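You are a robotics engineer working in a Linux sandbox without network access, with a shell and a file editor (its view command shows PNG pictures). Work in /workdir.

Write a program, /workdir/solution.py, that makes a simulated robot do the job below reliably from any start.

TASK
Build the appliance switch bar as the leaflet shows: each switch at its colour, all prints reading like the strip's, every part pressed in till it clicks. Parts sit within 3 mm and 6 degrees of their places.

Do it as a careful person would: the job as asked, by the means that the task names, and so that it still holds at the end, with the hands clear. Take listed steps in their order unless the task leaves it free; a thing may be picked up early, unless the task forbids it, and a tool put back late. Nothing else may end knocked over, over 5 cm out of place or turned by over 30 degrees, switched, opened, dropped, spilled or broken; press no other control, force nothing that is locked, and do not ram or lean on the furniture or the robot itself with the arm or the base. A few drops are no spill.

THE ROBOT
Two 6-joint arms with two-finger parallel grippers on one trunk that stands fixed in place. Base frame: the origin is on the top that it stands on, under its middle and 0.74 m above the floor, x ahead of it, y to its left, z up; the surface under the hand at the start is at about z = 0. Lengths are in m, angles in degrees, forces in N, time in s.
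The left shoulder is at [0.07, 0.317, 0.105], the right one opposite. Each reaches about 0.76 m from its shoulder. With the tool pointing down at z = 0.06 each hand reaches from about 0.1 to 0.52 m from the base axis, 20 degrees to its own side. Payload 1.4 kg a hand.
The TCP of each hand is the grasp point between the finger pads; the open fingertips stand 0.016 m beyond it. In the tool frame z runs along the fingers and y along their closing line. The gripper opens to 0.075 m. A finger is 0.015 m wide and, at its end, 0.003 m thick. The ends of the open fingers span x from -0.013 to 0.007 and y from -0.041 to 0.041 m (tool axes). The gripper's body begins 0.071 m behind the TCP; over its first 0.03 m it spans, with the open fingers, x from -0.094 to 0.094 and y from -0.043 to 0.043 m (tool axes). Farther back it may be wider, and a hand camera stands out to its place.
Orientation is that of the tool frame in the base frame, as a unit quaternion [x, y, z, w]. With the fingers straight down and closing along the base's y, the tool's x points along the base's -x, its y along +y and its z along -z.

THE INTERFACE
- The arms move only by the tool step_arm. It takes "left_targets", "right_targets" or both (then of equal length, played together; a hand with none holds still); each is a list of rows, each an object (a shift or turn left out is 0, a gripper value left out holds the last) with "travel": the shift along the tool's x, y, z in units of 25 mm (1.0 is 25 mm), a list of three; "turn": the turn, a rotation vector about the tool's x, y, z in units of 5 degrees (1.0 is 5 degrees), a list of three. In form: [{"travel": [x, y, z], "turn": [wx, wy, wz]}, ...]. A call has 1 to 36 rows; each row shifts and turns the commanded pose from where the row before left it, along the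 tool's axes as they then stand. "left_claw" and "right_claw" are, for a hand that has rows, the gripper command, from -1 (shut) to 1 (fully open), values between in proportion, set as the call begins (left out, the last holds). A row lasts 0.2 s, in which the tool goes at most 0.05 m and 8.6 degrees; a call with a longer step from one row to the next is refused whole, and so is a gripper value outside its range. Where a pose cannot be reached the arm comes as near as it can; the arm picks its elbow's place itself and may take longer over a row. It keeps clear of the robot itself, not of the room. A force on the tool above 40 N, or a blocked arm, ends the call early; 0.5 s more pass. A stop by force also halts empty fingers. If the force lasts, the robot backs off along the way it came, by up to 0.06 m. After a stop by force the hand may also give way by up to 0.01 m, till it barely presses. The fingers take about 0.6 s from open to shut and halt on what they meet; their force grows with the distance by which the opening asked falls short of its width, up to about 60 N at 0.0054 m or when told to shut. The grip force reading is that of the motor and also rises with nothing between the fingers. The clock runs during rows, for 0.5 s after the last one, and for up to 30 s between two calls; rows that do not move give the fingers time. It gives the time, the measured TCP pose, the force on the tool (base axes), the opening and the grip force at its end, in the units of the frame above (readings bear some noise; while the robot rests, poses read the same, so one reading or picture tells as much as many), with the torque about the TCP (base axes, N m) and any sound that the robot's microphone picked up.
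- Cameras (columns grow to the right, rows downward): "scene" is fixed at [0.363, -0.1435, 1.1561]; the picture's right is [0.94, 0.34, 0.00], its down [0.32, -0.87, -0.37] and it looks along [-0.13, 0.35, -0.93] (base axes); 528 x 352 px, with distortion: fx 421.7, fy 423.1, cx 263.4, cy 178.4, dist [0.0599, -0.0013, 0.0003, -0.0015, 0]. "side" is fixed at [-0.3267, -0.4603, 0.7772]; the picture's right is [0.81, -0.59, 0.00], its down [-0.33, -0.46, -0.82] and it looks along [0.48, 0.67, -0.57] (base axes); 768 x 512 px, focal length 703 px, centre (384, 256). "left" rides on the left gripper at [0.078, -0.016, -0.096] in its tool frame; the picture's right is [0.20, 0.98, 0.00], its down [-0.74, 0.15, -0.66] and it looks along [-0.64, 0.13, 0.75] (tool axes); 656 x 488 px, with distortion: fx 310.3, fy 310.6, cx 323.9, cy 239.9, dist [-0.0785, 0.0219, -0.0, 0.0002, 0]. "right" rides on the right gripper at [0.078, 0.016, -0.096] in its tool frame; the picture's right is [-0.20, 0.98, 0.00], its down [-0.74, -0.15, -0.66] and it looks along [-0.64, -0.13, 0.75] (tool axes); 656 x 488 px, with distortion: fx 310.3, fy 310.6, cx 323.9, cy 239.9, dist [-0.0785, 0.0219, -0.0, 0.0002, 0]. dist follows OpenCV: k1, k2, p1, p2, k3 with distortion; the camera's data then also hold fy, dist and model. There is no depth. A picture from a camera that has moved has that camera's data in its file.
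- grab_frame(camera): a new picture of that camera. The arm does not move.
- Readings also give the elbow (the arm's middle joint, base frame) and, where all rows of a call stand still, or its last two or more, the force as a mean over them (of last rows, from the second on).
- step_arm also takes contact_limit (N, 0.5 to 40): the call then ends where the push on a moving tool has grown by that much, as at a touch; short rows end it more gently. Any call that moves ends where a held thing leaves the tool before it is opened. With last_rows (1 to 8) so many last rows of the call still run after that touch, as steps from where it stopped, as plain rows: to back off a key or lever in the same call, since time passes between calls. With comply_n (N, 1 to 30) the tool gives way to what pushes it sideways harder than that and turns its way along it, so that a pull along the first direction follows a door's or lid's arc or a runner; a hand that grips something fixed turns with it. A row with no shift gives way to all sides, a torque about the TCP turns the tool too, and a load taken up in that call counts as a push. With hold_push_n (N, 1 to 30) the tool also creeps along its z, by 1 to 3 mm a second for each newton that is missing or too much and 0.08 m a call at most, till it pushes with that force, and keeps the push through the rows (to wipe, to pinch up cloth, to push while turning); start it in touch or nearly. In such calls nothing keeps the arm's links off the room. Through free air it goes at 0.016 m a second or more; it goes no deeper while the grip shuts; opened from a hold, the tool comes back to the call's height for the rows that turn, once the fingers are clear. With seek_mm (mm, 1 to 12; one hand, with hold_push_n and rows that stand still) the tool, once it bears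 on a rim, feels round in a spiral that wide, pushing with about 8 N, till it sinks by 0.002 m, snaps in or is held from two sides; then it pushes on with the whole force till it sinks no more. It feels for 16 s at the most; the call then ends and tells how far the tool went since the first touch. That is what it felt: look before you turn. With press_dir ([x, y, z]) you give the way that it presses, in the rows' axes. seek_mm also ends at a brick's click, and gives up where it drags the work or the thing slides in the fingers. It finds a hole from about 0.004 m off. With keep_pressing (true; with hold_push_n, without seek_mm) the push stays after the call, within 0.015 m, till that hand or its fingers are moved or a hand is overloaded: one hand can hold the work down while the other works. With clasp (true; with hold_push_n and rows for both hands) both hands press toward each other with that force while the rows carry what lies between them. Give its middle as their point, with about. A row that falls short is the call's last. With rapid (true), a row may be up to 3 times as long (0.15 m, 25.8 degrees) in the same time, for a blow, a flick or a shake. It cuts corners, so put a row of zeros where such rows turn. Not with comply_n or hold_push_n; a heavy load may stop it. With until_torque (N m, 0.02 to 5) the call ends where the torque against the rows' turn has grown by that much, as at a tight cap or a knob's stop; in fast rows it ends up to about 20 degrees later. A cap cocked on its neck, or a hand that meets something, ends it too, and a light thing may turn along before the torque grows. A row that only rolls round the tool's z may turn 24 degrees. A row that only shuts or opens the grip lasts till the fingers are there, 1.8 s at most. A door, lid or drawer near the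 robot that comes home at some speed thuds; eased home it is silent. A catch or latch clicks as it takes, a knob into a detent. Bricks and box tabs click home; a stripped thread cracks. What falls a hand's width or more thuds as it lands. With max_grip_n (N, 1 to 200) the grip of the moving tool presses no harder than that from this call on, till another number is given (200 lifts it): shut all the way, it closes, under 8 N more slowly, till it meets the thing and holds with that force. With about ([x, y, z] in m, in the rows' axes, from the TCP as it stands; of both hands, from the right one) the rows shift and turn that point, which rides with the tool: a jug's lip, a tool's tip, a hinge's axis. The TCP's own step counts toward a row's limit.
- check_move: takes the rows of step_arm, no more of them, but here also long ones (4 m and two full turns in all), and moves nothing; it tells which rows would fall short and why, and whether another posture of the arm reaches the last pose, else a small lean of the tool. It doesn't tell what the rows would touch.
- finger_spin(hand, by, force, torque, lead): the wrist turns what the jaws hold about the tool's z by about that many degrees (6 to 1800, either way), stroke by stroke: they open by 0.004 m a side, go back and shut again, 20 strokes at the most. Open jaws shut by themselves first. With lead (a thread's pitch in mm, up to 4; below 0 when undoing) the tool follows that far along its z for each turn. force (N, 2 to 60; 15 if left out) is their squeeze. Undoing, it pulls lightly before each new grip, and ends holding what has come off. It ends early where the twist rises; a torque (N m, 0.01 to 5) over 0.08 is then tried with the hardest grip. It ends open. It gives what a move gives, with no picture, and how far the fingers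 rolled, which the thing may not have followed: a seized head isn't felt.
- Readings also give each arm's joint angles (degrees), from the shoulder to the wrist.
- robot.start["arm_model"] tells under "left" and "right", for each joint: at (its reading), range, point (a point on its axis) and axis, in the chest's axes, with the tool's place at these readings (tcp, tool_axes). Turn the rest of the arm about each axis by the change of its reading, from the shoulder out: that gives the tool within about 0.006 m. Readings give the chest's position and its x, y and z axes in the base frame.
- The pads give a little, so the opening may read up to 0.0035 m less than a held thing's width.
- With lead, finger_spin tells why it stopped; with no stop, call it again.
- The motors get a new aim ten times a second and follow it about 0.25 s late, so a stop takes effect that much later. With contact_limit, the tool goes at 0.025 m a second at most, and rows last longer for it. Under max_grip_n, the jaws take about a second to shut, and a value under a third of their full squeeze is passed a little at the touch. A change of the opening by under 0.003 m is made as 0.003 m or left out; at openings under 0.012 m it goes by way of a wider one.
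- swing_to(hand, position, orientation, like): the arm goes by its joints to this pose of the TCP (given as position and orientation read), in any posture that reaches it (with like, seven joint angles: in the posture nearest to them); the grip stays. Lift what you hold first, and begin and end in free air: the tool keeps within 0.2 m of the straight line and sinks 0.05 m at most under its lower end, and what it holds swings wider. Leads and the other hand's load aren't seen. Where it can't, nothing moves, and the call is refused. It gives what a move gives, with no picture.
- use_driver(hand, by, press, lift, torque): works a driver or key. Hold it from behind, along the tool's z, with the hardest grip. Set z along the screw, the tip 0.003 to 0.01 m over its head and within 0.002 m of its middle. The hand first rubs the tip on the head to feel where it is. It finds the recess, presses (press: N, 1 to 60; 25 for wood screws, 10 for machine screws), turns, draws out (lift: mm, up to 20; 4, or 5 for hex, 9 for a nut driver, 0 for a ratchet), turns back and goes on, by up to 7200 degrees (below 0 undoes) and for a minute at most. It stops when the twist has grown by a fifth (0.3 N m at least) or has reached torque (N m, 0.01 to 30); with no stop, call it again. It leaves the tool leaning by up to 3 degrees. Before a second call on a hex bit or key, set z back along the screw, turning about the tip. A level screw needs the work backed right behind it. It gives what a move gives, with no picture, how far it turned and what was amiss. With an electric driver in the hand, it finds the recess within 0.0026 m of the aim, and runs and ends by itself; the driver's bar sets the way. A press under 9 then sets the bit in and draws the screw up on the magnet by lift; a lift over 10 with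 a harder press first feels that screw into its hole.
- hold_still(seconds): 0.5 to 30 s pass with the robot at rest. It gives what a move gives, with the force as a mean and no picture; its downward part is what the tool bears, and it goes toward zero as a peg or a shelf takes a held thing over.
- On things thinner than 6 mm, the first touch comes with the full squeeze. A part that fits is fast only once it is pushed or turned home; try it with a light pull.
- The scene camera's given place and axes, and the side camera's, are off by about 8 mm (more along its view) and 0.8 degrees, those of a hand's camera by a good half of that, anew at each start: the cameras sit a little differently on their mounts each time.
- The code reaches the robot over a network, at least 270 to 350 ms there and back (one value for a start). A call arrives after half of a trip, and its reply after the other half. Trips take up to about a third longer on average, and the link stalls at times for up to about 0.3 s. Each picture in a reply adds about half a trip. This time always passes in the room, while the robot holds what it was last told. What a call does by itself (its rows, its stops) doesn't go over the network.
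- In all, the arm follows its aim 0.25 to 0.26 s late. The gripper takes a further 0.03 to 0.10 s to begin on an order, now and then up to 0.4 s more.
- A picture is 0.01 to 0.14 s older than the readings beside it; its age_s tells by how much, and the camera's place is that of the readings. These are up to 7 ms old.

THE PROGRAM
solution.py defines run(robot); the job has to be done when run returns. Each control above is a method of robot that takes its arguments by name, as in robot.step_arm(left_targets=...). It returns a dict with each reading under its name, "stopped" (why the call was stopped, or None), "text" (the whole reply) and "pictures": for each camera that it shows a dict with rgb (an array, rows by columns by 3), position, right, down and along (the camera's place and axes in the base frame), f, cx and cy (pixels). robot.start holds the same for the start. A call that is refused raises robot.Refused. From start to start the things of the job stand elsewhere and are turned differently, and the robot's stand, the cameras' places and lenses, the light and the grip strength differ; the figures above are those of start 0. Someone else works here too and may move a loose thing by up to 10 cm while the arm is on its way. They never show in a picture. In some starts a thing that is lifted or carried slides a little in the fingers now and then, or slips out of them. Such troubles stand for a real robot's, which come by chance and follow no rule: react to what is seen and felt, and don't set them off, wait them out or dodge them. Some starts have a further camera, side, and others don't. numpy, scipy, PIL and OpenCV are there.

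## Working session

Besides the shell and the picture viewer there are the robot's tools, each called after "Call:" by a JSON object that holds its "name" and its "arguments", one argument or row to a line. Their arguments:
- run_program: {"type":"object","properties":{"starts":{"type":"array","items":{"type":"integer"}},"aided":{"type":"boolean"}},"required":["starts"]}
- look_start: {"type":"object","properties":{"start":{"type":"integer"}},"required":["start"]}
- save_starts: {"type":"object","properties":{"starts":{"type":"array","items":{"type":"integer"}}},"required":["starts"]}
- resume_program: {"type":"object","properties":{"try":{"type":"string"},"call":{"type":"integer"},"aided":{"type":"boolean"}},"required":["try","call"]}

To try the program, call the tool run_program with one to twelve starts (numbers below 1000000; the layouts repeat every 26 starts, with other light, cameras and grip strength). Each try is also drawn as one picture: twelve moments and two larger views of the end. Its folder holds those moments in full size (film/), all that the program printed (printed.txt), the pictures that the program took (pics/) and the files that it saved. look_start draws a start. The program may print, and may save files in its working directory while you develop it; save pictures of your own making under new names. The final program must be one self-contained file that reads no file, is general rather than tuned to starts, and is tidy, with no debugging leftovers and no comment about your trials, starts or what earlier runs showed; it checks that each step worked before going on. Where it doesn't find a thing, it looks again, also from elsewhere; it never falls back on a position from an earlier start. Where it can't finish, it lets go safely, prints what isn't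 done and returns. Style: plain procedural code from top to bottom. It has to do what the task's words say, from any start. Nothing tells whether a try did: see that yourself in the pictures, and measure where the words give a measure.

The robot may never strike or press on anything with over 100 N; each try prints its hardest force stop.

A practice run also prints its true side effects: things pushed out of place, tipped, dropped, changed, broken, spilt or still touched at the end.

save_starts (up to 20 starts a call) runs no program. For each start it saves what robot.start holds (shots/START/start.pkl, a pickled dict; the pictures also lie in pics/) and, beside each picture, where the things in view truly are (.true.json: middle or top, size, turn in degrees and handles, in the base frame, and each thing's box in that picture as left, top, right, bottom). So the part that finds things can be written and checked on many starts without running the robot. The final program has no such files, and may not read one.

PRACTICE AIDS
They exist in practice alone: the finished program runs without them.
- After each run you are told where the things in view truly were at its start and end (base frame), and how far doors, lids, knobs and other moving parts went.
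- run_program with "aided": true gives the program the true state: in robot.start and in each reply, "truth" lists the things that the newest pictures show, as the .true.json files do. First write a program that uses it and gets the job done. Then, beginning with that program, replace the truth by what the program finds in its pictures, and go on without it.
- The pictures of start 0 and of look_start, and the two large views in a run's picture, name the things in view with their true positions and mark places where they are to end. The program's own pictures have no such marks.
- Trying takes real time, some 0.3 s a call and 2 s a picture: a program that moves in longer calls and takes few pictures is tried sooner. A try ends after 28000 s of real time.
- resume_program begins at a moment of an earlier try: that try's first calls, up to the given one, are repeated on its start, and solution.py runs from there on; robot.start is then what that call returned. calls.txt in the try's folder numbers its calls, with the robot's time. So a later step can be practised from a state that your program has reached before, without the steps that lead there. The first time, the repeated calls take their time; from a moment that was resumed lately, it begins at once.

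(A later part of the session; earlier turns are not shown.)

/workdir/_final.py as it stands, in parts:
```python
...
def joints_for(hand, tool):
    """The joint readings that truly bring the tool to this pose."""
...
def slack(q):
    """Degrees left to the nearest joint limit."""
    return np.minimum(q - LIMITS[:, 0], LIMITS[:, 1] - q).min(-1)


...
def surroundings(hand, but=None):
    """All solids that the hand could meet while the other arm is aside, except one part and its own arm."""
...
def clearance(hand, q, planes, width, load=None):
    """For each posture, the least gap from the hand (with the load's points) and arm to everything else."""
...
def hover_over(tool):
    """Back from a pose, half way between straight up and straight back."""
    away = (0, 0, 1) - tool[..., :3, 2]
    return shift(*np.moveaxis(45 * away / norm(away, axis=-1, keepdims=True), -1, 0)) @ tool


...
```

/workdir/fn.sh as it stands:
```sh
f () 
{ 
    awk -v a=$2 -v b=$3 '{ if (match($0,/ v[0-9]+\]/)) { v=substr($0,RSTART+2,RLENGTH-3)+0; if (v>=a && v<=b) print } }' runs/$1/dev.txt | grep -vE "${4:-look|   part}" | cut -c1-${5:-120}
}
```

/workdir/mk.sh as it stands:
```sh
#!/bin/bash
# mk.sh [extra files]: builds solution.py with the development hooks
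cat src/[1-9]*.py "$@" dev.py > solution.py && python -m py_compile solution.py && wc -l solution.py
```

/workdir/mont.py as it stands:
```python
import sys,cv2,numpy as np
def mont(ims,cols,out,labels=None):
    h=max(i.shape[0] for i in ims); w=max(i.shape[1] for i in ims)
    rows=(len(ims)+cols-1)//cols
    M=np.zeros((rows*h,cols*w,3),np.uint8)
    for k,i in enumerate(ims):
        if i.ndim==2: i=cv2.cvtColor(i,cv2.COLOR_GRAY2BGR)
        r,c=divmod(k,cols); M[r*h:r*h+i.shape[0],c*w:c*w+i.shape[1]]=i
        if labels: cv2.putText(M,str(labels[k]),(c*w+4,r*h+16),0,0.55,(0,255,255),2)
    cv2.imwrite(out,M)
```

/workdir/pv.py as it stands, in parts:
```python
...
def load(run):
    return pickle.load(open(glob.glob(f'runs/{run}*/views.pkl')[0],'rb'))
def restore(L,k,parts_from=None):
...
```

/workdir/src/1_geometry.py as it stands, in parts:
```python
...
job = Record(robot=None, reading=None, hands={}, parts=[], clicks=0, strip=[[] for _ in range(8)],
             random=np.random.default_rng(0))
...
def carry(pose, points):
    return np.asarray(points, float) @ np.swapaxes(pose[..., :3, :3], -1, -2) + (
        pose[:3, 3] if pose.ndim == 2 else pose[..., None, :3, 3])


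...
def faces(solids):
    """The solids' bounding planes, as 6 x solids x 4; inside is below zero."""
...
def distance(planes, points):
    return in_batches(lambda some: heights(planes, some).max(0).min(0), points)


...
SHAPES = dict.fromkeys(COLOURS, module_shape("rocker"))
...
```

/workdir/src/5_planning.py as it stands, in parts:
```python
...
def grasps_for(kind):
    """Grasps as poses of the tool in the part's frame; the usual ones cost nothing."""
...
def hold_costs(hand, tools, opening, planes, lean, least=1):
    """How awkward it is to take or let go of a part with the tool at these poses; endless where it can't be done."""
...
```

```bash
cd /workdir; python sm.py 038; grep -n "plate" runs/038_start95/dev.txt | head -20; grep -n "plate" runs/038_start94/dev.txt | head -20
```

```text
038_start94 .GRO .!no clear way for arm@23 .!no clear way for arm@23 .!no clear way for arm@23 .!no clear way for arm@23 shove@23 .GRO .GRI .....YEL ...BLU .!fingers did not get ro@59 ....b RED? press@75 ......b GRE ..FUS ..FUS ..FUS .!slip@119 ..FUS .!slip@129 .!has left fingers@134 .PLA?@143 pressx3@144 !did not click@147 .PLA?@151 pressx3@152 !did not click@155 .PLA?@160 pressx3@161 !did not click@164 .PLA?@168 pressx3@169 !did not click@172 .PLA?@177 pressx3@178 !did not click@181 .PLA?@186 pressx3@187 !did not click@190 .PLA?@195 pressx3@196 !did not click@199 .PLA?@205 pressx3@206 !did not click@209 ...  not click@307 .PLA?@311 pressx3@312 !did not click@315 .PLA?@320 pressx3@321 !did not click@324 .PLA?@328 pressx3@329 !did not click@332 nograspx7@335 .!is out of sight@337 .!is out of sight@338 .!is out of sight@339  real time 2913 cpu 511 mem 374 
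038_start95 .GRO ..GRO .GRI ..GRE ...POP@53 BLU? press@54 ...RED ...YEL ..!slip@83 ..FUS .....FUS? press@106 ...FUS? press@117 ..!slip@121 ..FUS .!place is takenx40@133  real time 1162 cpu 128 mem 257 
20:[51 98s v14]    part plate [155.4 134.2  11.9] z [0. 0. 1.] y [ 0.  1. -0.] score 0.70 ev 0 
525:[691 1454s v130] PICK plate at [158.  134.2  11.7] left cost 12.0 from [-0.3 -0.   0.9] x [-0.9  0.  -0.3]
527:[695 1459s v131]   refit True 0.87 plate [ 1.5  0.1 -0.6  0.8  0.1  0.4]
532:[699 1467s v132] PLACE plate [-155.  135.   12.] [0. 0. 1.] False 0
536:[704 1480s v133] PLACE plate [-155.  135.   12.] [0. 0. 1.] False 0
540:[709 1488s v134] PLACE plate [-155.  135.   12.] [0. 0. 1.] False 0
544:[714 1496s v135] PLACE plate [-155.  135.   12.] [0. 0. 1.] False 0
548:[720 1506s v136] PLACE plate [-155.  135.   12.] [0. 0. 1.] False 0
552:[726 1517s v137] PLACE plate [-155.  135.   12.] [0. 0. 1.] False 0
556:[732 1527s v138] PLACE plate [-155.  135.   12.] [0. 0. 1.] False 0
560:[738 1538s v139] PLACE plate [-155.  135.   12.] [0. 0. 1.] False 0
564:[744 1548s v140] PLACE plate [-155.  135.   12.] [0. 0. 1.] False 0
568:[750 1558s v141] PLACE plate [-155.  135.   12.] [0. 0. 1.] False 0
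572:[755 1568s v142] PLACE plate [-155.  135.   12.] [0. 0. 1.] False 0
576:[761 1578s v143] PLACE plate [-155.  135.   12.] [0. 0. 1.] False 0
580:[767 1588s v144] PLACE plate [-155.  135.   12.] [0. 0. 1.] False 0
584:[773 1599s v145] PLACE plate [-155.  135.   12.] [0. 0. 1.] False 0
588:[778 1608s v146] PLACE plate [-155.  135.   12.] [0. 0. 1.] False 0
592:[784 1618s v147] PLACE plate [-155.  135.   12.] [0. 0. 1.] False 0
596:[790 1629s v148] PLACE plate [-155.  135.   12.] [0. 0. 1.] False 0
23:[59 104s v17]    part plate [155.3 136.4  10.5] z [-0. -0.  1.] y [0. 1. 0.] score 0.83 ev 0 
507:[630 1263s v127] PICK plate at [155.3 136.4  10.5] left cost 0.0 from [ 0.2 -0.   1. ] x [-1.   0.   0.2]
509:[634 1273s v128]   refit True 1.00 plate [-0.4 -1.1  0.8  0.   0.3  0.4]
514:[639 1282s v129] PLACE plate [ 0.   0.  56.7] [0. 0. 1.] True 0
520:[651 1350s v132] PICK plate at [-11.4 -42.2  33.2] left cost 12.0 from [-0.3 -0.   0.9] x [0.9 0.  0.3]
522:[655 1364s v133]   refit True 0.89 plate [-0.   5.3 -0.5 -0.8 -0.5  0.2]
531:[673 1472s v138] PICK plate at [ 50.4 111.7   8.2] left cost 5.0 from [-0. -0.  1.] x [-1.  0. -0.]
533:[676 1482s v139]   refit True 1.00 plate [ 0.2 -0.6 -0.6  0.3  0.4  0.5]
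538:[680 1491s v140] PLACE plate [ 0.   0.  56.7] [0. 0. 1.] True 0
554:[697 1521s v143]   FITTED plate 11 of 12
556:[700 1526s v144]   SEATED plate 11 0.83 [ 0.6 -0.5 -0.1  0.4  0.2 -0.1]
557:[700 1526s v144] PRESS plate 0
565:[715 1562s v145] PRESS plate 70
574:[729 1593s v146] PRESS plate -70
584:[744 1624s v147] PICK plate at [-0.4 -0.6 56.1] left cost 0.0 from [ 0.2 -0.   1. ] x [ 1.   0.  -0.2]
586:[748 1629s v148]   refit True 0.80 plate [ 0.7  0.2  0.4 -0.2 -0.  -0.2]
591:[752 1638s v149] PLACE plate [ 0.   0.  56.7] [0. 0. 1.] True 0
604:[767 1665s v151]   FITTED plate 11 of 12
606:[770 1670s v152]   SEATED plate 11 0.85 [-0.4 -0.3  0.1  0.3 -0.3  0.1]
607:[770 1670s v152] PRESS plate 0
```

```bash
cd /workdir; . ./fn.sh; f 038_start94 127 147 "look|   part" 170; echo; f 038_start95 129 134 "XXX" 200
```

```text
[622 1244s v127]   hold 0.80 0.83 n 147 w 37.0 [ 0.1 -0.  -0.1 -0.  -0.3 -0. ]
[622 1244s v127]   line [-0.3, -0.4, 0.0, -0.1, 0.2, 0.1] True
[623 1247s v127]    enter 12.2 reached 12.4 [0.2 0.4] [0.2, 1.6, -0.6]
[624 1249s v127]    enter -1 reached 0.7 [ 0.  -0.1] [1.8, 0.2, 2.3]
[625 1251s v127]    push 5 f 4.4 moved [ 1.1 -0.2  0.9]
[626 1253s v127]    push 10 f 9.4 moved [ 1.2 -0.2  0.4]
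[627 1253s v127]   REPLY step_arm None | ['heard: snap'] ['heard']
[627 1256s v127]    push 15 f 13.0 moved [ 0.8 -0.5 -0.6]
[628 1258s v127]   FITTED fuse 11 of 11
[630 1263s v127] PICK plate at [155.3 136.4  10.5] left cost 0.0 from [ 0.2 -0.   1. ] x [-1.   0.   0.2]
[634 1273s v128]   refit True 1.00 plate [-0.4 -1.1  0.8  0.   0.3  0.4]
[636 1278s v128]   arrive [ 0.1 -0.2 -0.4] dq [ 0.   0.1 -0.1  0.1  0.1  0.2] q [-31.  41.  75.  73. -10.  58.] gap [4.1] [-2.7, 1.5, -0.6]
[637 1280s v128]   grip [-0.  -0.2 -0.3] w 57.5 of 58.0 49.7
[639 1282s v129]   hold 0.89 0.89 n 170 w 57.5 [-0.   0.1  0.5  0.2  0.2  0. ]
[639 1282s v129] PLACE plate [ 0.   0.  56.7] [0. 0. 1.] True 0
[641 1282s v129]   REPLY step_arm stopped in row 7 (left hand): the held thing left the tool; the commanded pose is now the measured one | ['stopped in row 7 (left hand):
[641 1285s v129] TROUBLE the arm was stopped: stopped in row 7 (left hand): the held thing left the tool; the commanded pose is now the measured one
[651 1350s v132] PICK plate at [-11.4 -42.2  33.2] left cost 12.0 from [-0.3 -0.   0.9] x [0.9 0.  0.3]
[655 1364s v133]   refit True 0.89 plate [-0.   5.3 -0.5 -0.8 -0.5  0.2]
[656 1369s v133]   arrive [ 0.6 -1.2 -2.1] dq [-0.2 -0.1  0.4 -0.3 -0.6 -0.4] q [ 56. -15. 150.  49.  36. -29.] gap [9.4] [-0.5, 0.3, -0.8]
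[658 1372s v133]   grip [0.5 0.1 0.2] w 0.0 of 9.6 37.3
[660 1374s v134] TROUBLE the part has left the fingers
[673 1472s v138] PICK plate at [ 50.4 111.7   8.2] left cost 5.0 from [-0. -0.  1.] x [-1.  0. -0.]
[676 1482s v139]   refit True 1.00 plate [ 0.2 -0.6 -0.6  0.3  0.4  0.5]
[677 1487s v139]   arrive [ 0.3  0.1 -0.6] dq [ 0.1  0.2 -0.2  0.2  0.2 -0.1] q [-16.  15. 112.  47.  -5.  72.] gap [3.5] [0.1, 0.6, -1.2]
[678 1489s v139]   grip [ 0.5  0.1 -0.7] w 57.2 of 58.0 50.7
[680 1491s v140]   hold 0.95 0.95 n 216 w 57.2 [-0.6  0.2  0.1  0.2  0.3 -0. ]
[680 1491s v140] PLACE plate [ 0.   0.  56.7] [0. 0. 1.] True 0
[683 1495s v141]   hold 0.83 0.83 n 216 w 57.2 [ 0.   0.1 -0.1 -0.1 -0.  -0. ]
[683 1495s v141]   line [1.6, -0.1, 27.1, -0.4, 0.0, 0.0] True
[688 1503s v142]   hold 0.81 0.87 n 216 w 57.2 [ 0.  -0.   0.1 -0.1  0.   0. ]
[688 1503s v142]   line [-0.7, -0.2, 2.6, 1.0, 0.1, 0.2] True
[690 1505s v143]   hold 0.81 0.88 n 216 w 57.2 [ 0.   0.   0.  -0.1  0.   0. ]
[690 1505s v143]   line [0.3, -0.4, -0.0, 0.1, -0.1, -0.1] True
[691 1508s v143]    enter -1 reached 0.4 [-0.2  0.3] [0.6, -0.3, -0.3]
[692 1510s v143]    push 5 f 4.2 moved [ 0.6 -0.6 -1.4]
[693 1512s v143]    push 10 f 8.5 moved [ 0.4 -0.6 -1.6]
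[694 1514s v143]    push 15 f 12.8 moved [ 0.4 -0.8 -1.4]
[695 1517s v143]    push 20 f 17.8 moved [ 0.5 -0.6 -2.3]
[696 1519s v143]    push 25 f 20.4 moved [ 0.7 -0.7 -2.5]
[697 1521s v143]   FITTED plate 11 of 12
[700 1526s v144]   SEATED plate 11 0.83 [ 0.6 -0.5 -0.1  0.4  0.2 -0.1]
[700 1526s v144] PRESS plate 0
[708 1546s v145]    push 5 f 4.2 moved [ 0.4 -0.3 -0.1]
[709 1548s v145]    push 10 f 10.1 moved [ 0.6 -0.3 -0.1]
[710 1550s v145]    push 15 f 12.6 moved [ 1.  -0.3 -0.2]
[711 1552s v145]    push 20 f 16.9 moved [ 0.7 -0.4 -0.2]
[712 1554s v145]    push 25 f 21.8 moved [ 0.8 -0.5 -0.3]
[713 1556s v145]    push 30 f 26.0 moved [ 0.6 -0.6 -0.9]
[715 1562s v145] PRESS plate 70
[721 1574s v146]    push 5 f 3.7 moved [ 0.8  0.5 -2. ]
[722 1576s v146]    push 10 f 7.0 moved [ 0.2  0.6 -2.2]
[723 1578s v146]    push 15 f 10.7 moved [ 1.1  0.4 -2.4]
[724 1580s v146]    push 20 f 15.8 moved [ 0.8  0.4 -2.4]
[725 1582s v146]    push 25 f 19.3 moved [ 0.8  0.2 -2.4]
[726 1584s v146]    push 30 f 24.1 moved [ 0.7  0.  -2.3]
[727 1586s v146]    push 35 f 25.8 moved [ 0.7 -0.2 -4.5]
[729 1593s v146] PRESS plate -70
[735 1604s v147]    push 5 f 4.4 moved [ 0.6  0.4 -0.2]
[736 1606s v147]    push 10 f 8.6 moved [ 0.5  0.4 -0.3]
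[737 1608s v147]    push 15 f 12.4 moved [ 1.   0.3 -0.3]
[738 1611s v147]    push 20 f 16.0 moved [ 0.9  0.2 -0.3]
[739 1613s v147]    push 25 f 20.1 moved [ 1.2  0.1 -0.4]
[740 1615s v147]    push 30 f 24.9 moved [ 1.4  0.  -0.5]
[741 1617s v147]    push 35 f 25.6 moved [ 1.  -0.4 -1.8]
[743 1623s v147] TROUBLE the part did not click
[744 1624s v147] PICK plate at [-0.4 -0.6 56.1] left cost 0.0 from [ 0.2 -0.   1. ] x [ 1.   0.  -0.2]

[680 1431s v129] look left at [36.7 -0.8 99.3] q [-49.  18.  89.  74.   0.  44.] placed bias [ 0.2  0.4 -0.3 -0.  -0.2 -0. ]
[680 1431s v129]   hold 0.79 0.86 n 138 w 36.7 [-0.2 -0.   0.1 -0.1  0.3  0. ]
[680 1431s v129]   line [0.1, -0.8, -0.5, -0.3, 0.7, 0.2] True
[682 1433s v130] look left at [37.  -0.4 99.2] q [-49.  18.  89.  74.   0.  44.] placed bias [ 0.2  0.1 -0.3  0.1 -0.2 -0.1]
[682 1433s v130]   hold 0.82 0.88 n 138 w 36.7 [-0.1 -0.   0.1 -0.   0.3  0. ]
[682 1433s v130]   line [0.1, -0.4, -0.4, -0.2, 0.9, -0.0] True
[683 1436s v130]    enter 12.2 reached 12.5 [ 0.1 -0.3] [-0.6, 0.3, -0.6]
[684 1438s v130]    enter -1 reached 1.9 [0.1 0.4] [-0.9, 0.6, -0.6]
[685 1440s v130]    push 5 f 4.5 moved [ 1.5  0.9 -0.9]
[686 1442s v130]    push 10 f 5.9 moved [ 1.9  0.3 -1.3]
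[687 1445s v130]    push 15 f 10.0 moved [ 1.1  0.9 -1.6]
[688 1445s v130]   REPLY step_arm None | ['heard: snap'] ['heard']
[688 1447s v130]    push 20 f 11.5 moved [ 1.4  0.9 -2.2]
[689 1449s v130]   FITTED fuse 11 of 11
[691 1454s v130] PICK plate at [158.  134.2  11.7] left cost 12.0 from [-0.3 -0.   0.9] x [-0.9  0.  -0.3]
[695 1459s v131] look left at [154.9 109.6  73.1] q [-44.  47.  50.  72.  14.  47.] placed bias [ 0.2 -0.1 -0.3  0.1  0.1  0.1]
[695 1459s v131]   refit True 0.87 plate [ 1.5  0.1 -0.6  0.8  0.1  0.4]
[696 1463s v131]   arrive [-0.1 -0.5  1. ] dq [-0.1 -0.  -0.2  0.3 -0.2 -0.1] q [-45.  48.  59.  62.  13.  46.] gap [5.2] [-1.5, 1.1, -1.2]
[697 1465s v131]   grip [-0.1 -0.6  1. ] w 8.4 of 9.6 53.2
[699 1467s v132] look left at [164.2 108.6  41.6] q [-45.  48.  56.  65.  13.  46.] placed bias [-0.3 -0.1 -0.1  0.   0.1  0.1]
[699 1467s v132]   hold 0.77 0.79 n 182 w 8.4 [ 0.2  0.4  0.6 -0.  -0.  -0.1]
[699 1467s v132] PLACE plate [-155.  135.   12.] [0. 0. 1.] False 0
[702 1474s v133] look left at [-155.   107.2   73.2] q [-4. 17. 96. 69. 18. 88.] placed bias [ 1.1  0.7 -0.7  0.2 -0.1 -0.2]
[702 1474s v133]   hold 0.88 0.86 n 182 w 8.4 [ 0.  -0.   0.   0.  -0.1 -0. ]
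[702 1474s v133] TROUBLE the place is taken
[704 1480s v133] PLACE plate [-155.  135.   12.] [0. 0. 1.] False 0
[707 1482s v134] look left at [-155.2  109.5   70.2] q [-4. 18. 96. 69. 18. 88.] placed bias [ 0.   0.6 -0.4  0.3  0.   0.1]
[707 1482s v134]   hold 0.88 0.89 n 181 w 8.4 [-0.   0.   0.1  0.1  0.   0. ]
[707 1482s v134] TROUBLE the place is taken
[709 1488s v134] PLACE plate [-155.  135.   12.] [0. 0. 1.] False 0
```

View /workdir/runs/038_start94/film.png

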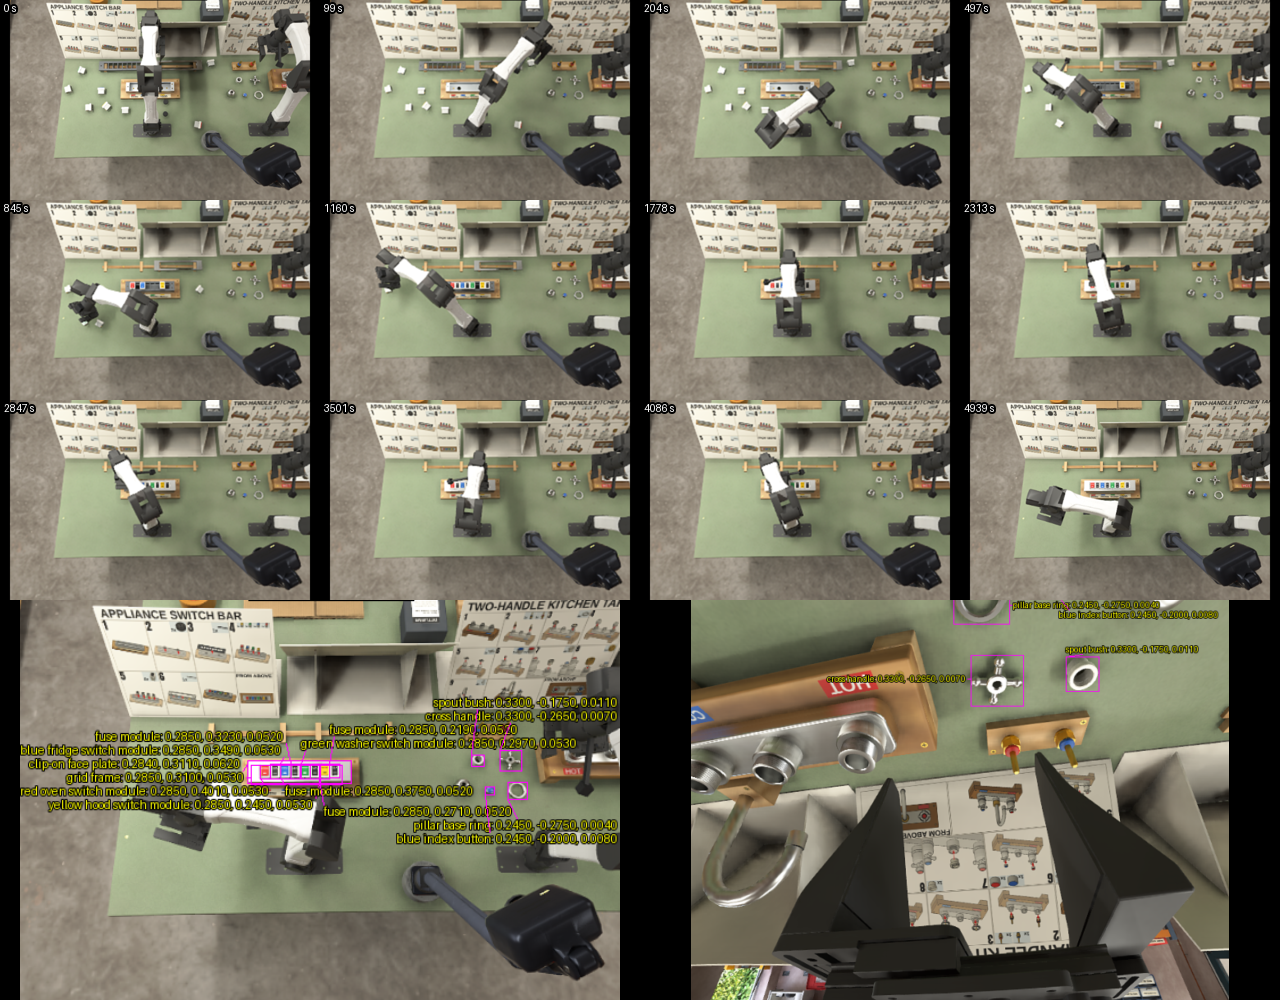

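```bash
cd /workdir; cat pv.py | head -40; python pv.py 038_start94 128 130 131 132 133 134 138 139 144; tail -22 runs/038_start95/dev.txt | cut -c1-150
```

```text
import sys,pickle,glob
exec(''.join(open(f).read() for f in sorted(glob.glob('src/[1-9]*.py'))))
from mont import mont
np.set_printoptions(suppress=True,linewidth=200,precision=2)
def load(run):
    return pickle.load(open(glob.glob(f'runs/{run}*/views.pkl')[0],'rb'))
def restore(L,k,parts_from=None):
    e=L[k]; p=dict(e['pic']); p['rgb']=cv2.imdecode(p['rgb'],1)
    v=make_view(p,e['camera']); v.tool=e['tool']; v.placed=e['placed']; v.doubt=e['doubt']; v.screens=e['screens']; v.bias=e['bias']
    [setattr(h,'aside',np.r_[75*(h.side>0),FOLDED[1:]]) for h in e['hands'].values()]
    [setattr(h,'usable',True) for h in e['hands'].values()]
    job.hands=e['hands']; v.hand=job.hands[e['hand'].name]
    job.parts=L[k if parts_from is None else parts_from]['parts']
    for x in job.parts:
        if not hasattr(x,'evidence'): x.evidence=1000 if x.print_seen else 0
    for x,h in zip(job.parts,e['held']):
        if h and parts_from is None: v.hand.held=x
    return v
def draw(v,items,z=1,box=None,dots=True):
    im=np.clip(v.rgb[:,:,::-1],0,255).astype(np.uint8)
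    x0,y0,x1,y1=box or (0,0,*v.size)
    im=cv2.resize(im[y0:y1,x0:x1],None,fx=z,fy=z,interpolation=cv2.INTER_CUBIC)
    for shape,pose in items:
        pts,_=visible_edges(v,shape,pose)
        for x,y in project(v,pts,pose):
            cv2.circle(im,(int(round((x-x0+.5)*z-.5)),int(round((y-y0+.5)*z-.5))),0 if z<3 else 1,(255,0,255),-1)
    return im
def around(v,pt,r):
    x,y=project(v,[pt])[0].astype(int); x=int(np.clip(x,r,v.size[0]-r)); y=int(np.clip(y,r,v.size[1]-r)); return (x-r,y-r,x+r,y+r)
if __name__=='__main__':
    L=load(sys.argv[1]); ims=[]; ks=[int(a) for a in sys.argv[2:]]
    for k in ks:
        v=restore(L,k); items=[(SHAPES[p.kind],v.tool@v.hand.grip if p is v.hand.held else p.pose) for p in job.parts]
        ims.append(draw(v,items+[(BAR,np.eye(4))] if len(ks)<3 else [],1 if len(ks)>1 else 2))
    mont(ims,min(len(ks),2 if len(ks)<5 else 3),'v/a.png',ks)
[928 1877s v173] look left at [156.1 105.6  68.7] q [-45.  46.  53.  70.  13.  46.] placed bias [ 0.1  0.  -0.2  0.1  0.   0.1]
[928 1877s v173]   hold 0.91 0.90 n 183 w 8.4 [-0.  -0.   0.  -0.1  0.1  0.1]
[934 1886s v174] look left at [156.  109.2  72.1] q [-44.  46.  52.  71.  13.  46.] placed bias [ 0.4 -0.2  0.2  0.   0.   0.1]
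[934 1886s v174]   hold 0.77 0.76 n 183 w 8.4 [-0.  -0.   0.  -0.1  0.  -0. ]
[939 1894s v175] look left at [155.6 109.1  68.4] q [-44.  46.  52.  71.  13.  47.] placed bias [-0.1 -0.7  0.1  0.1 -0.   0.1]
[939 1894s v175]   hold 0.90 0.90 n 183 w 8.4 [ 0. -0.  0.  0. -0.  0.]
[945 1903s v176] look left at [156.4 106.9  64.7] q [-45.  47.  52.  70.  13.  46.] placed bias [ 0.1 -0.4 -0.2  0.   0.1  0.1]
[945 1903s v176]   hold 0.90 0.89 n 183 w 8.4 [-0.  0. -0.  0.  0.  0.]
[948 1910s v176]    part grid [ 0.   0.  48.5] z [0. 0. 1.] y [0. 1. 0.] score 0.91 ev 0 FITTED
[948 1910s v176]    part plate [149.9 131.2  45.3] z [-0.  0.  1.] y [ 0.  1. -0.] score 0.87 ev 0 
[948 1910s v176]    part fuse [-13.    0.   56.7] z [0. 0. 1.] y [0. 1. 0.] score 0.73 ev 1000 FITTED
[948 1910s v176]    part blue [-39.    0.   56.7] z [0. 0. 1.] y [0. 1. 0.] score 0.74 ev 1000 FITTED
[948 1910s v176]    part green [13.   0.  56.7] z [0. 0. 1.] y [0. 1. 0.] score 0.70 ev 1000 FITTED
[948 1910s v176]    part fuse [-65.    0.   56.7] z [0. 0. 1.] y [0. 1. 0.] score 0.81 ev 1000 FITTED
[948 1910s v176]    part yellow [65.   0.  56.7] z [0. 0. 1.] y [0. 1. 0.] score 0.74 ev 1000 FITTED
[948 1910s v176]    part red [-91.    0.   56.7] z [0. 0. 1.] y [0. 1. 0.] score 0.65 ev 1000 FITTED
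[948 1910s v176]    part fuse [91.   0.  56.7] z [0. 0. 1.] y [0. 1. 0.] score 0.80 ev 1000 FITTED
[948 1910s v176]    part grommet [-60.    0.   21.8] z [0. 0. 1.] y [-1.  0.  0.] score 0.73 ev 0 FITTED
[948 1910s v176]    part grommet [60.   0.  21.8] z [0. 0. 1.] y [-1.  0.  0.] score 0.76 ev 0 FITTED
[948 1910s v176]    part fuse [39.   0.  56.7] z [0. 0. 1.] y [0. 1. 0.] score 0.86 ev 1000 FITTED
[948 1910s v176]    part module [-231.3  118.1   12.3] z [ 1.  -0.   0.1] y [-0. -1. -0.] score 0.74 ev 0 
[948 1910s v176] real time 1162 cpu 128 mem 257
```

View /workdir/v/a.png

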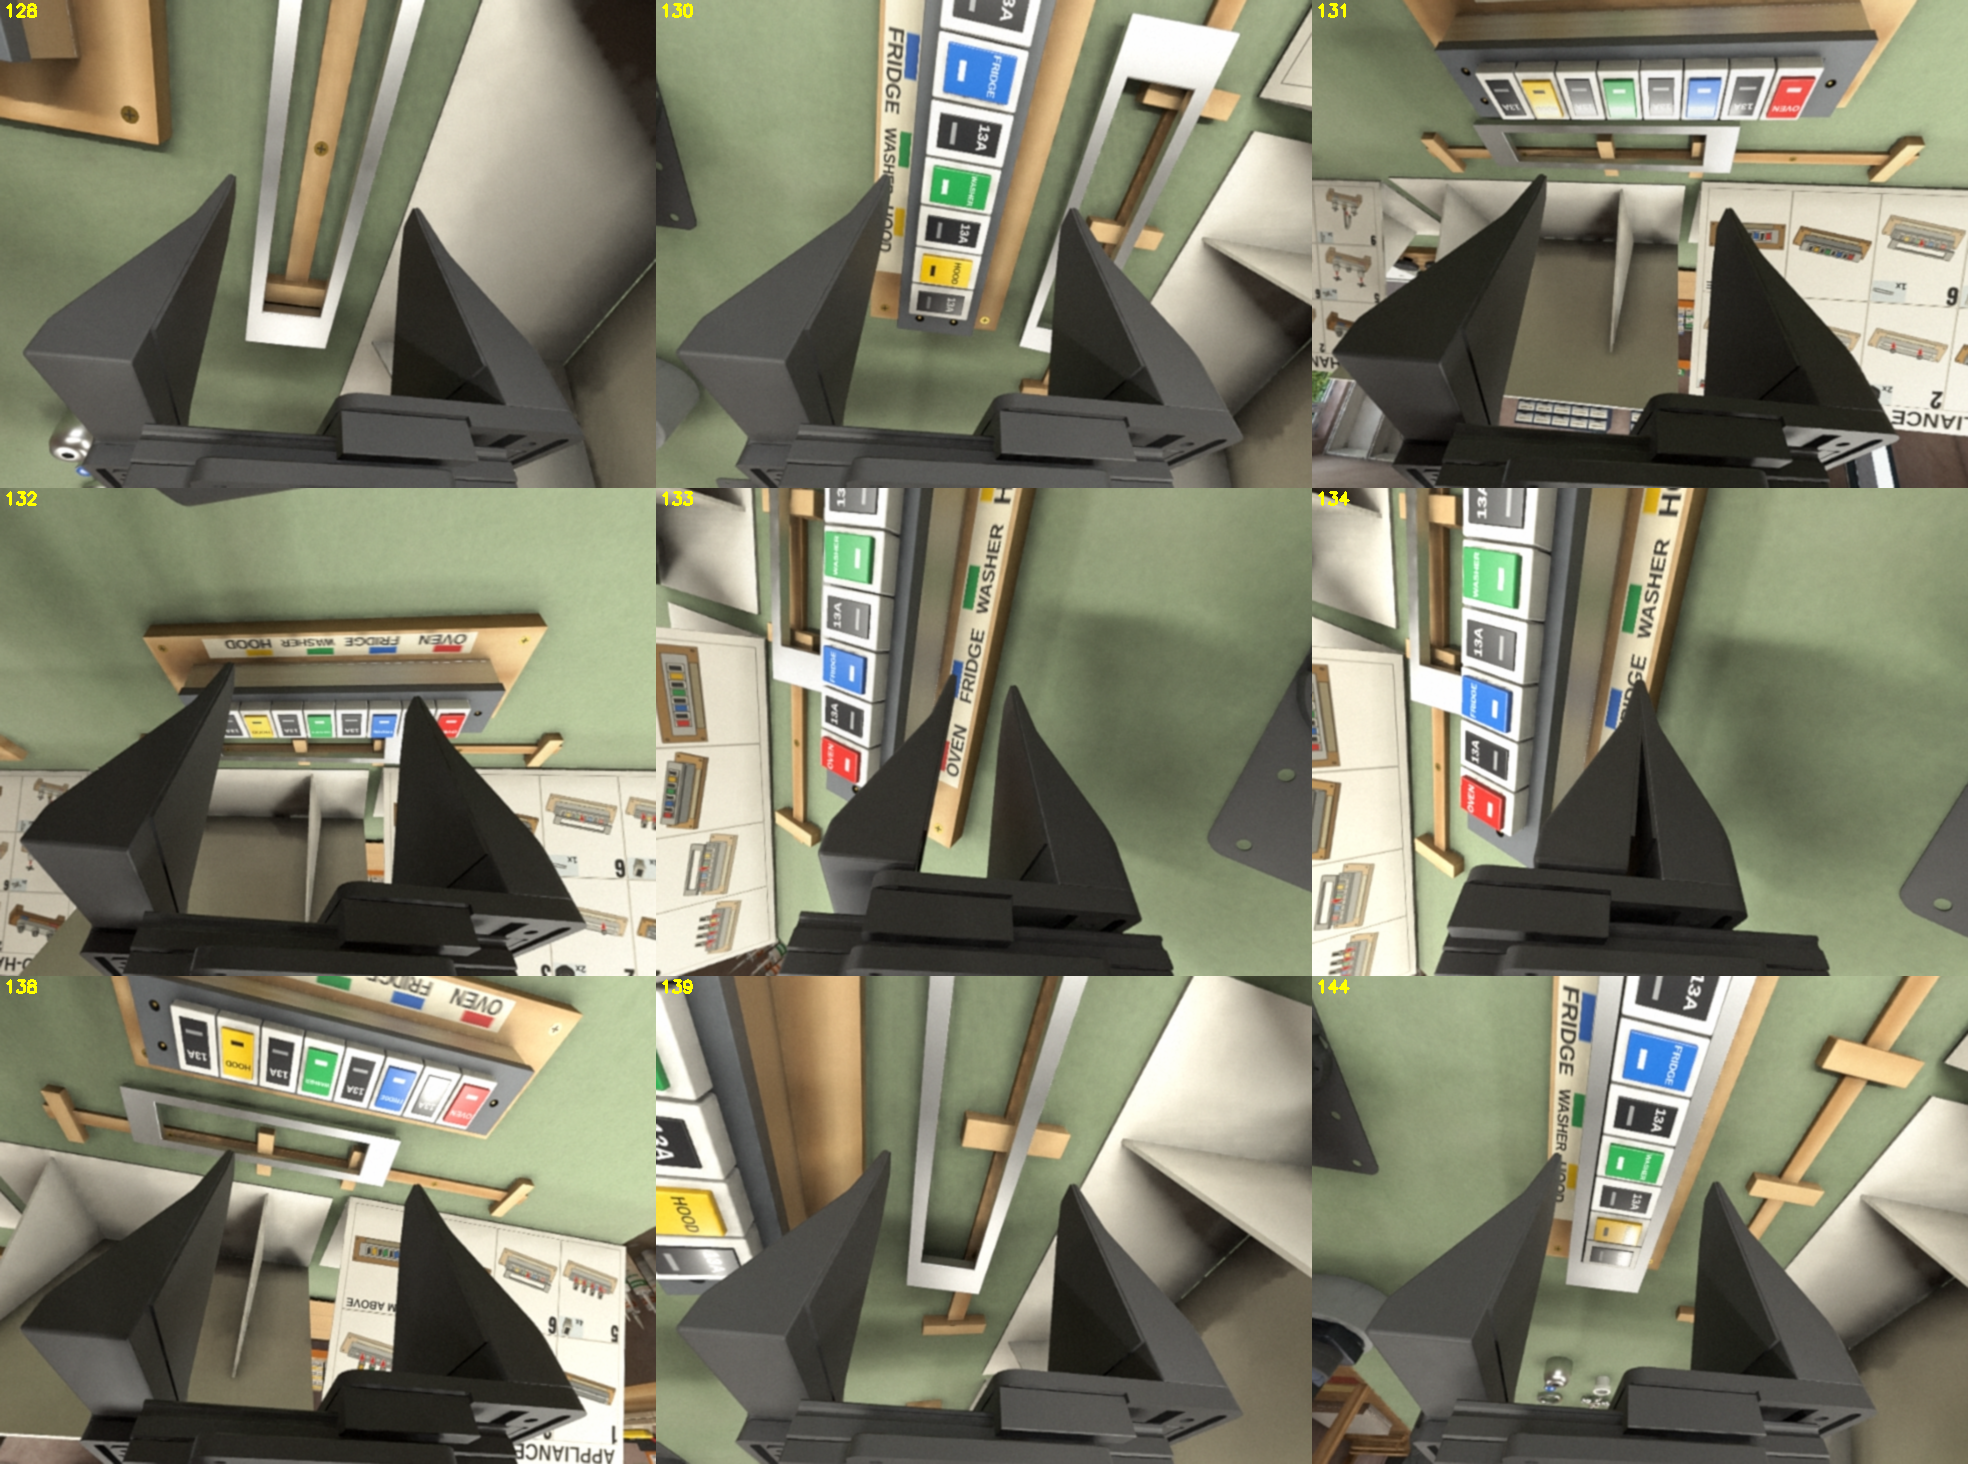

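```bash
cd /workdir; ls runs/038_start94 | head -20; sed -n 636,650p runs/038_start94/calls.txt | cut -c1-160; ls shots | head -3; python - <<'E'
import json,glob
f=sorted(glob.glob('shots/*/pics/*scene.true.json')+glob.glob('shots/*/*scene.true.json'))[0]
d=json.load(open(f))
for t in (d if isinstance(d,list) else d.get('things',d)):
    if 'plate' in str(t) or 'grid' in str(t): print(t)
E
cat rs.py | head -40
```

```text
calls.txt
dev.txt
film
film.png
pics
printed.txt
solution.py
views.pkl
636 1278.3 s step_arm
637 1280.0 s step_arm
638 1282.3 s step_arm
639 1282.6 s grab_frame
640 1283.2 s check_move
641 1285.3 s step_arm
642 1286.4 s step_arm
643 1287.8 s step_arm
644 1288.1 s grab_frame
645 1319.3 s swing_to
646 1319.7 s check_move
647 1323.7 s step_arm
648 1324.1 s grab_frame
649 1348.2 s check_move
650 1350.5 s step_arm
0
1
10
{'name': 'grid frame', 'centre': [0.42, 0.465, 0.017], 'size': [0.258, 0.054, 0.009], 'yaw': -90.0, 'tilt': 0, 'foot_top_z': [0.012, 0.021], 'box': [333, 110, 374, 190]}
{'name': 'clip-on face plate', 'centre': [0.42, 0.155, 0.017], 'size': [0.268, 0.058, 0.009], 'yaw': -90.0, 'tilt': 0, 'foot_top_z': [0.012, 0.021], 'box': [297, 198, 347, 296]}
# rs.py RUN view extra.py : solution.py that takes up the state stored with that view
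import sys,pickle,glob,base64,zlib,subprocess
run,k,extra=sys.argv[1],int(sys.argv[2]),sys.argv[3]
e=pickle.load(open(glob.glob(f'runs/{run}/views.pkl')[0],'rb'))[k]
blob=base64.b64encode(zlib.compress(pickle.dumps({x:e.get(x) for x in ('hands','parts','held','clicks','strip')}|{'name':e['hand'].name}))).decode()
open('_rs.py','w').write(f'''
def take_up(robot):
    import base64, zlib
    e = _pk.loads(zlib.decompress(base64.b64decode("{blob}")))
    job.robot, job.hands, job.parts = robot, e['hands'], e['parts']
    job.clicks = e['clicks'] if e['clicks'] is not None else sum(bool(p.fitted) for p in job.parts)
    job.strip = e['strip'] or job.strip
    for x in job.parts:
        if not hasattr(x,'evidence'): x.evidence=1000 if x.print_seen else 0
    for p, h in zip(job.parts, e['held']):
        if h: job.hands[e['name']].held = p
    for h in job.hands.values():
        h.anchored = False
        if not hasattr(h,'aside'): h.aside = np.r_[75*(h.side>0),FOLDED[1:]]
    take_reading(robot.hold_still(seconds=0.5))
    return job.hands[e['name']]
'''+open(extra).read())
subprocess.run(['./mk.sh','_rs.py']); print('resume at call',e['call'])
```

```bash
cd /workdir; cat > solution.py <<'E'
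def run(robot):
    r = robot.grab_frame(camera="scene")
    for t in r["truth"]:
        if "plate" in t["name"]: print(t)
E
```

```text
(no output)
```

Call:
{"name": "resume_program", "arguments": {
  "try": "038_start94",
  "call": 680,
  "aided": true
}}

```text
start 94: the program ran to its end; ended at 1492 s after 1 calls; force stops 0; side effects: grid plate is still touched; picture: runs/039_start94/film.png
truly, at the start (base frame, m): cable grommet middle [0.145, 0.23, 0.008], turned 62.0 degrees; cable grommet middle [0.211, 0.227, 0.008], turned 52.0 degrees; grid frame middle [0.42, 0.465, 0.017], turned -90.0 degrees; red oven switch module middle [0.084, 0.062, 0.012], turned 78.0 degrees; blue fridge switch module middle [0.275, 0.573, 0.012], turned 180.0 degrees; green washer switch module middle [0.394, 0.688, 0.012], turned -106.0 degrees; yellow hood switch module middle [0.189, 0.542, 0.012], turned -128.0 degrees; fuse module middle [0.166, 0.442, 0.012], turned -179.0 degrees; fuse module middle [0.183, 0.633, 0.012], turned 93.0 degrees; fuse module middle [0.435, -0.03, 0.012], turned -170.0 degrees; fuse module middle [0.285, 0.75, 0.012], turned 108.0 degrees; clip-on face plate middle [0.42, 0.155, 0.017], turned -90.0 degrees; red tap valve middle [0.415, -0.25, 0.035], turned -90.0 degrees; cross handle middle [0.33, -0.265, 0.007], turned -100.0 degrees; blue tap valve middle [0.415, -0.18, 0.035], turned -90.0 degrees; spout bush middle [0.33, -0.175, 0.011], turned -90.0 degrees
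truly, at the end (base frame, m): cable grommet middle [0.285, 0.37, 0.024], turned 44.0 degrees; cable grommet middle [0.285, 0.25, 0.024], turned 50.0 degrees; grid frame middle [0.285, 0.31, 0.053], turned -90.0 degrees; red oven switch module middle [0.285, 0.401, 0.053], turned -90.0 degrees; blue fridge switch module middle [0.285, 0.349, 0.053], turned -90.0 degrees; green washer switch module middle [0.285, 0.297, 0.053], turned -90.0 degrees; yellow hood switch module middle [0.285, 0.245, 0.053], turned -90.0 degrees; fuse module middle [0.285, 0.375, 0.052], turned -90.0 degrees; fuse module middle [0.285, 0.323, 0.052], turned -90.0 degrees; fuse module middle [0.285, 0.219, 0.052], turned -90.0 degrees; fuse module middle [0.285, 0.271, 0.052], turned -90.0 degrees; clip-on face plate middle [0.393, 0.26, 0.029], turned -88.0 degrees; pillar base ring middle [0.245, -0.275, 0.004], turned -90.0 degrees; cross handle middle [0.33, -0.265, 0.007], turned -100.0 degrees; blue index button middle [0.245, -0.2, 0.008], turned -90.0 degrees; spout bush middle [0.33, -0.175, 0.011], turned -90.0 degrees
{'name': 'clip-on face plate', 'centre': [0.393, 0.26, 0.029], 'size': [0.268, 0.058, 0.009], 'yaw': -88.0, 'tilt': 171, 'foot_top_z': [0.015, 0.042]}
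```

```bash
cd /workdir; export OMP_NUM_THREADS=1; . ./fn.sh; f 038_start95 119 123 "XXX" 170 | head -30; f 038_start95 170 176 "look|   part" 170;  cat > q1.py <<'E'
from pv import *
L=load('038_start95'); v=restore(L,131)
h=job.hands['left']; p=[p for p in job.parts if p.kind=='plate'][0]
print(h.barred, p.pose, p.failures,[ (q.kind,q.pose[:3,3]) for q in job.parts if not q.fitted])
planes=faces(surroundings(h,p))
for g in grasps_for('plate')[:24]:
    t=p.pose@g.tool; q=joints_for(h,np.array([t,hover_over(t)]))
    print(g.cost,t[:3,2],t[:3,0],slack(q),clearance(h,q,planes,g.opening) if slack(q).min()>-20 else None,hold_costs(h,t[None],g.opening,planes,56))
v=restore(L,176); h=job.hands['left']
pose=h.source@h.grip; print(pose); pts=carry(pose,SHAPES['plate'].skin); d=distance(faces(surroundings(h)),pts); print(d.min(),pts[d.argmin()])
E
python q1.py
```

```text
[637 1342s v119] look left at [-348.6   30.2   67.9] q [  16.   18.  101.   79.  -41. -110.] doubt [1.  0.9 1.  0.4 0.4 0.3] bias [ 0.  0.  0. -0.  0.  0.]
[637 1342s v119]   refit True 0.65 fuse [  0.3   0.8  -1.   -1.9  -1.3 179.9]
[637 1342s v119] PICK fuse at [-376.2   14.3   12.5] left cost 1 from [-0.7 -0.   0.7] x [-0.7  0.  -0.7]
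[641 1351s v120] look left at [-353.6   30.6   69. ] q [  8.  27. 100.  75. -35.  60.] doubt [1.  0.9 1.  0.4 0.4 0.3] bias [ 0.  0.  0.  0. -0.  0.]
[641 1351s v120]   refit True 0.72 fuse [ 0.5 -0.   0.7  0.6 -0.6  0.3]
[642 1357s v120]   arrive [-0.2 -1.  -0.1] dq [ 0.1 -0.1  0.2 -0.   0.1  0.2] q [ 10.  29. 108.  63. -35.  64.] gap [9.9] [-1.4, -0.4, 0.2]
[643 1359s v120]   grip [-0.  -0.9 -0. ] w 36.7 of 38 52.6
[645 1361s v121] look left at [-363.6   20.9   43.1] q [ 10.  27. 106.  67. -35.  64.] doubt [1.  0.9 1.  0.4 0.4 0.3] bias [ 0.  0. -0. -0.  0.  0.]
[645 1361s v121]   hold 0.63 0.97 n 146 w 36.7 [ 2.8  0.3 -1.5  0.   3.5  0. ]
[645 1361s v121] PLACE fuse [-380.    60.    22.2] [0. 0. 1.] False 1000
[647 1361s v121]   REPLY step_arm stopped in row 9 (left hand): the held thing left the tool; the commanded pose is now the measured one | ['stopped in row 9 (left hand):
[647 1364s v121] TROUBLE the arm was stopped: stopped in row 9 (left hand): the held thing left the tool; the commanded pose is now the measured one
[650 1367s v122] look left at [-371.5   -3.1  111.8] q [ 31.   3. 105.  70.   1.  73.] placed bias [ 0.8  0.3  0.1  0.2  0.  -0.1]
[650 1367s v122] PICK fuse at [-353.9   77.1   12.7] left cost 0 from [ 0.7 -0.   0.7] x [-0.7  0.   0.7]
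[655 1376s v123] look left at [-356.7   47.7   69.2] q [ 40.  -6. 130.  27.  28.  40.] doubt [1.  1.  1.  0.4 0.4 0.4] bias [ 0.  0.  0. -0.  0. -0.]
[655 1376s v123]   refit True 0.77 fuse [-0.6  0.3 -2.4  0.5  0.5  0.1]
[656 1380s v123]   arrive [ 0.3 -0.6 -0.2] dq [-0.  -0.1  0.2 -0.  -0.   0.1] q [ 37.   1. 134.  14.  26.  37.] gap [8.9] [0.6, -1.0, -0.3]
[657 1381s v123]   grip [ 0.5 -0.3 -0.1] w 37.1 of 38 53.2
[912 1844s v170]   hold 0.91 0.90 n 183 w 8.4 [-0.  0. -0. -0.  0. -0.]
[912 1844s v170] TROUBLE the place is taken
[915 1851s v170] PLACE plate [-155.  135.   12.] [0. 0. 1.] False 0
[918 1855s v171]   hold 0.91 0.91 n 186 w 8.4 [-0. -0.  0.  0. -0.  0.]
[918 1855s v171] TROUBLE the place is taken
[920 1861s v171] PLACE plate [-155.  135.   12.] [0. 0. 1.] False 0
[923 1864s v172]   hold 0.84 0.86 n 183 w 8.4 [ 0.   0.1 -0.  -0.1 -0.1 -0. ]
[923 1864s v172] TROUBLE the place is taken
[928 1877s v173]   hold 0.91 0.90 n 183 w 8.4 [-0.  -0.   0.  -0.1  0.1  0.1]
[934 1886s v174]   hold 0.77 0.76 n 183 w 8.4 [-0.  -0.   0.  -0.1  0.  -0. ]
[939 1894s v175]   hold 0.90 0.90 n 183 w 8.4 [ 0. -0.  0.  0. -0.  0.]
[945 1903s v176]   hold 0.90 0.89 n 183 w 8.4 [-0.  0. -0.  0.  0.  0.]
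[948 1910s v176] real time 1162 cpu 128 mem 257
[[999. 999. 999. 999. 999. 999.]] [[  1.     0.02  -0.   157.96]
 [ -0.02   1.     0.01 134.22]
 [  0.    -0.01   1.    11.7 ]
 [  0.     0.     0.     1.  ]] 0 [('plate', array([157.96, 134.22,  11.7 ])), ('module', array([-231.3 ,  118.15,   12.33]))]
0.0 [ 0.   -0.01 -1.  ] [-1.    0.02 -0.  ] [-913. -913.] None [inf]
0.0 [ 0.   -0.01 -1.  ] [ 1.   -0.02  0.  ] [-10.68 -10.6 ] [8.93 5.84] [inf]
5.0 [ 0.   -0.01 -1.  ] [-1.    0.02 -0.  ] [-913. -913.] None [inf]
5.0 [ 0.   -0.01 -1.  ] [ 1.   -0.02  0.  ] [-10.67 -10.59] [13.93  3.49] [inf]
0.0 [ 0.21 -0.01 -0.98] [-0.98  0.02 -0.21] [   5.96 -913.  ] None [inf]
0.0 [ 0.21 -0.01 -0.98] [ 0.98 -0.02  0.21] [-7.97 -7.41] [8.06 6.97] [inf]
5.0 [ 0.21 -0.01 -0.98] [-0.98  0.02 -0.21] [   4.67 -913.  ] None [inf]
5.0 [ 0.21 -0.01 -0.98] [ 0.98 -0.02  0.21] [-7.85 -7.29] [12.94  4.6 ] [inf]
0.0 [-0.2  -0.   -0.98] [-0.98  0.02  0.2 ] [-913. -913.] None [inf]
0.0 [-0.2  -0.   -0.98] [ 0.98 -0.02 -0.2 ] [-913. -913.] None [inf]
5.0 [-0.2  -0.   -0.98] [-0.98  0.02  0.2 ] [-913. -913.] None [inf]
5.0 [-0.2  -0.   -0.98] [ 0.98 -0.02 -0.2 ] [-913. -913.] None [inf]
2.0 [ 0.41 -0.01 -0.91] [-0.91  0.02 -0.41] [27.14 18.05] [6.45 0.52] [inf]
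2.0 [ 0.41 -0.01 -0.91] [ 0.91 -0.02  0.41] [-6.49 -5.32] [ 4.96 11.48] [inf]
7.0 [ 0.41 -0.01 -0.91] [-0.91  0.02 -0.41] [26.38 17.13] [11.   -1.76] [inf]
7.0 [ 0.41 -0.01 -0.91] [ 0.91 -0.02  0.41] [-6.25 -5.07] [5.93 9.21] [inf]
2.0 [-0.4   0.   -0.92] [-0.92  0.02  0.4 ] [-913. -913.] None [inf]
2.0 [-0.4   0.   -0.92] [ 0.92 -0.02 -0.4 ] [-913. -913.] None [inf]
7.0 [-0.4   0.   -0.92] [-0.92  0.02  0.4 ] [-913. -913.] None [inf]
7.0 [-0.4   0.   -0.92] [ 0.92 -0.02 -0.4 ] [-913. -913.] None [inf]
4.0 [ 0.   -0.01 -1.  ] [-1.    0.02 -0.  ] [-913. -913.] None [inf]
4.0 [ 0.   -0.01 -1.  ] [ 1.   -0.02  0.  ] [-7.76 -7.69] [8.79 3.96] [inf]
9.0 [ 0.   -0.01 -1.  ] [-1.    0.02 -0.  ] [-913. -913.] None [inf]
9.0 [ 0.   -0.01 -1.  ] [ 1.   -0.02  0.  ] [-7.75 -7.68] [13.79  1.62] [inf]
[[  1.     0.01  -0.02 159.92]
 [ -0.01   1.     0.   134.34]
 [  0.02  -0.     1.     8.45]
 [  0.     0.     0.     1.  ]]
-3.8798065 [ 55.12 106.52   6.26]
```

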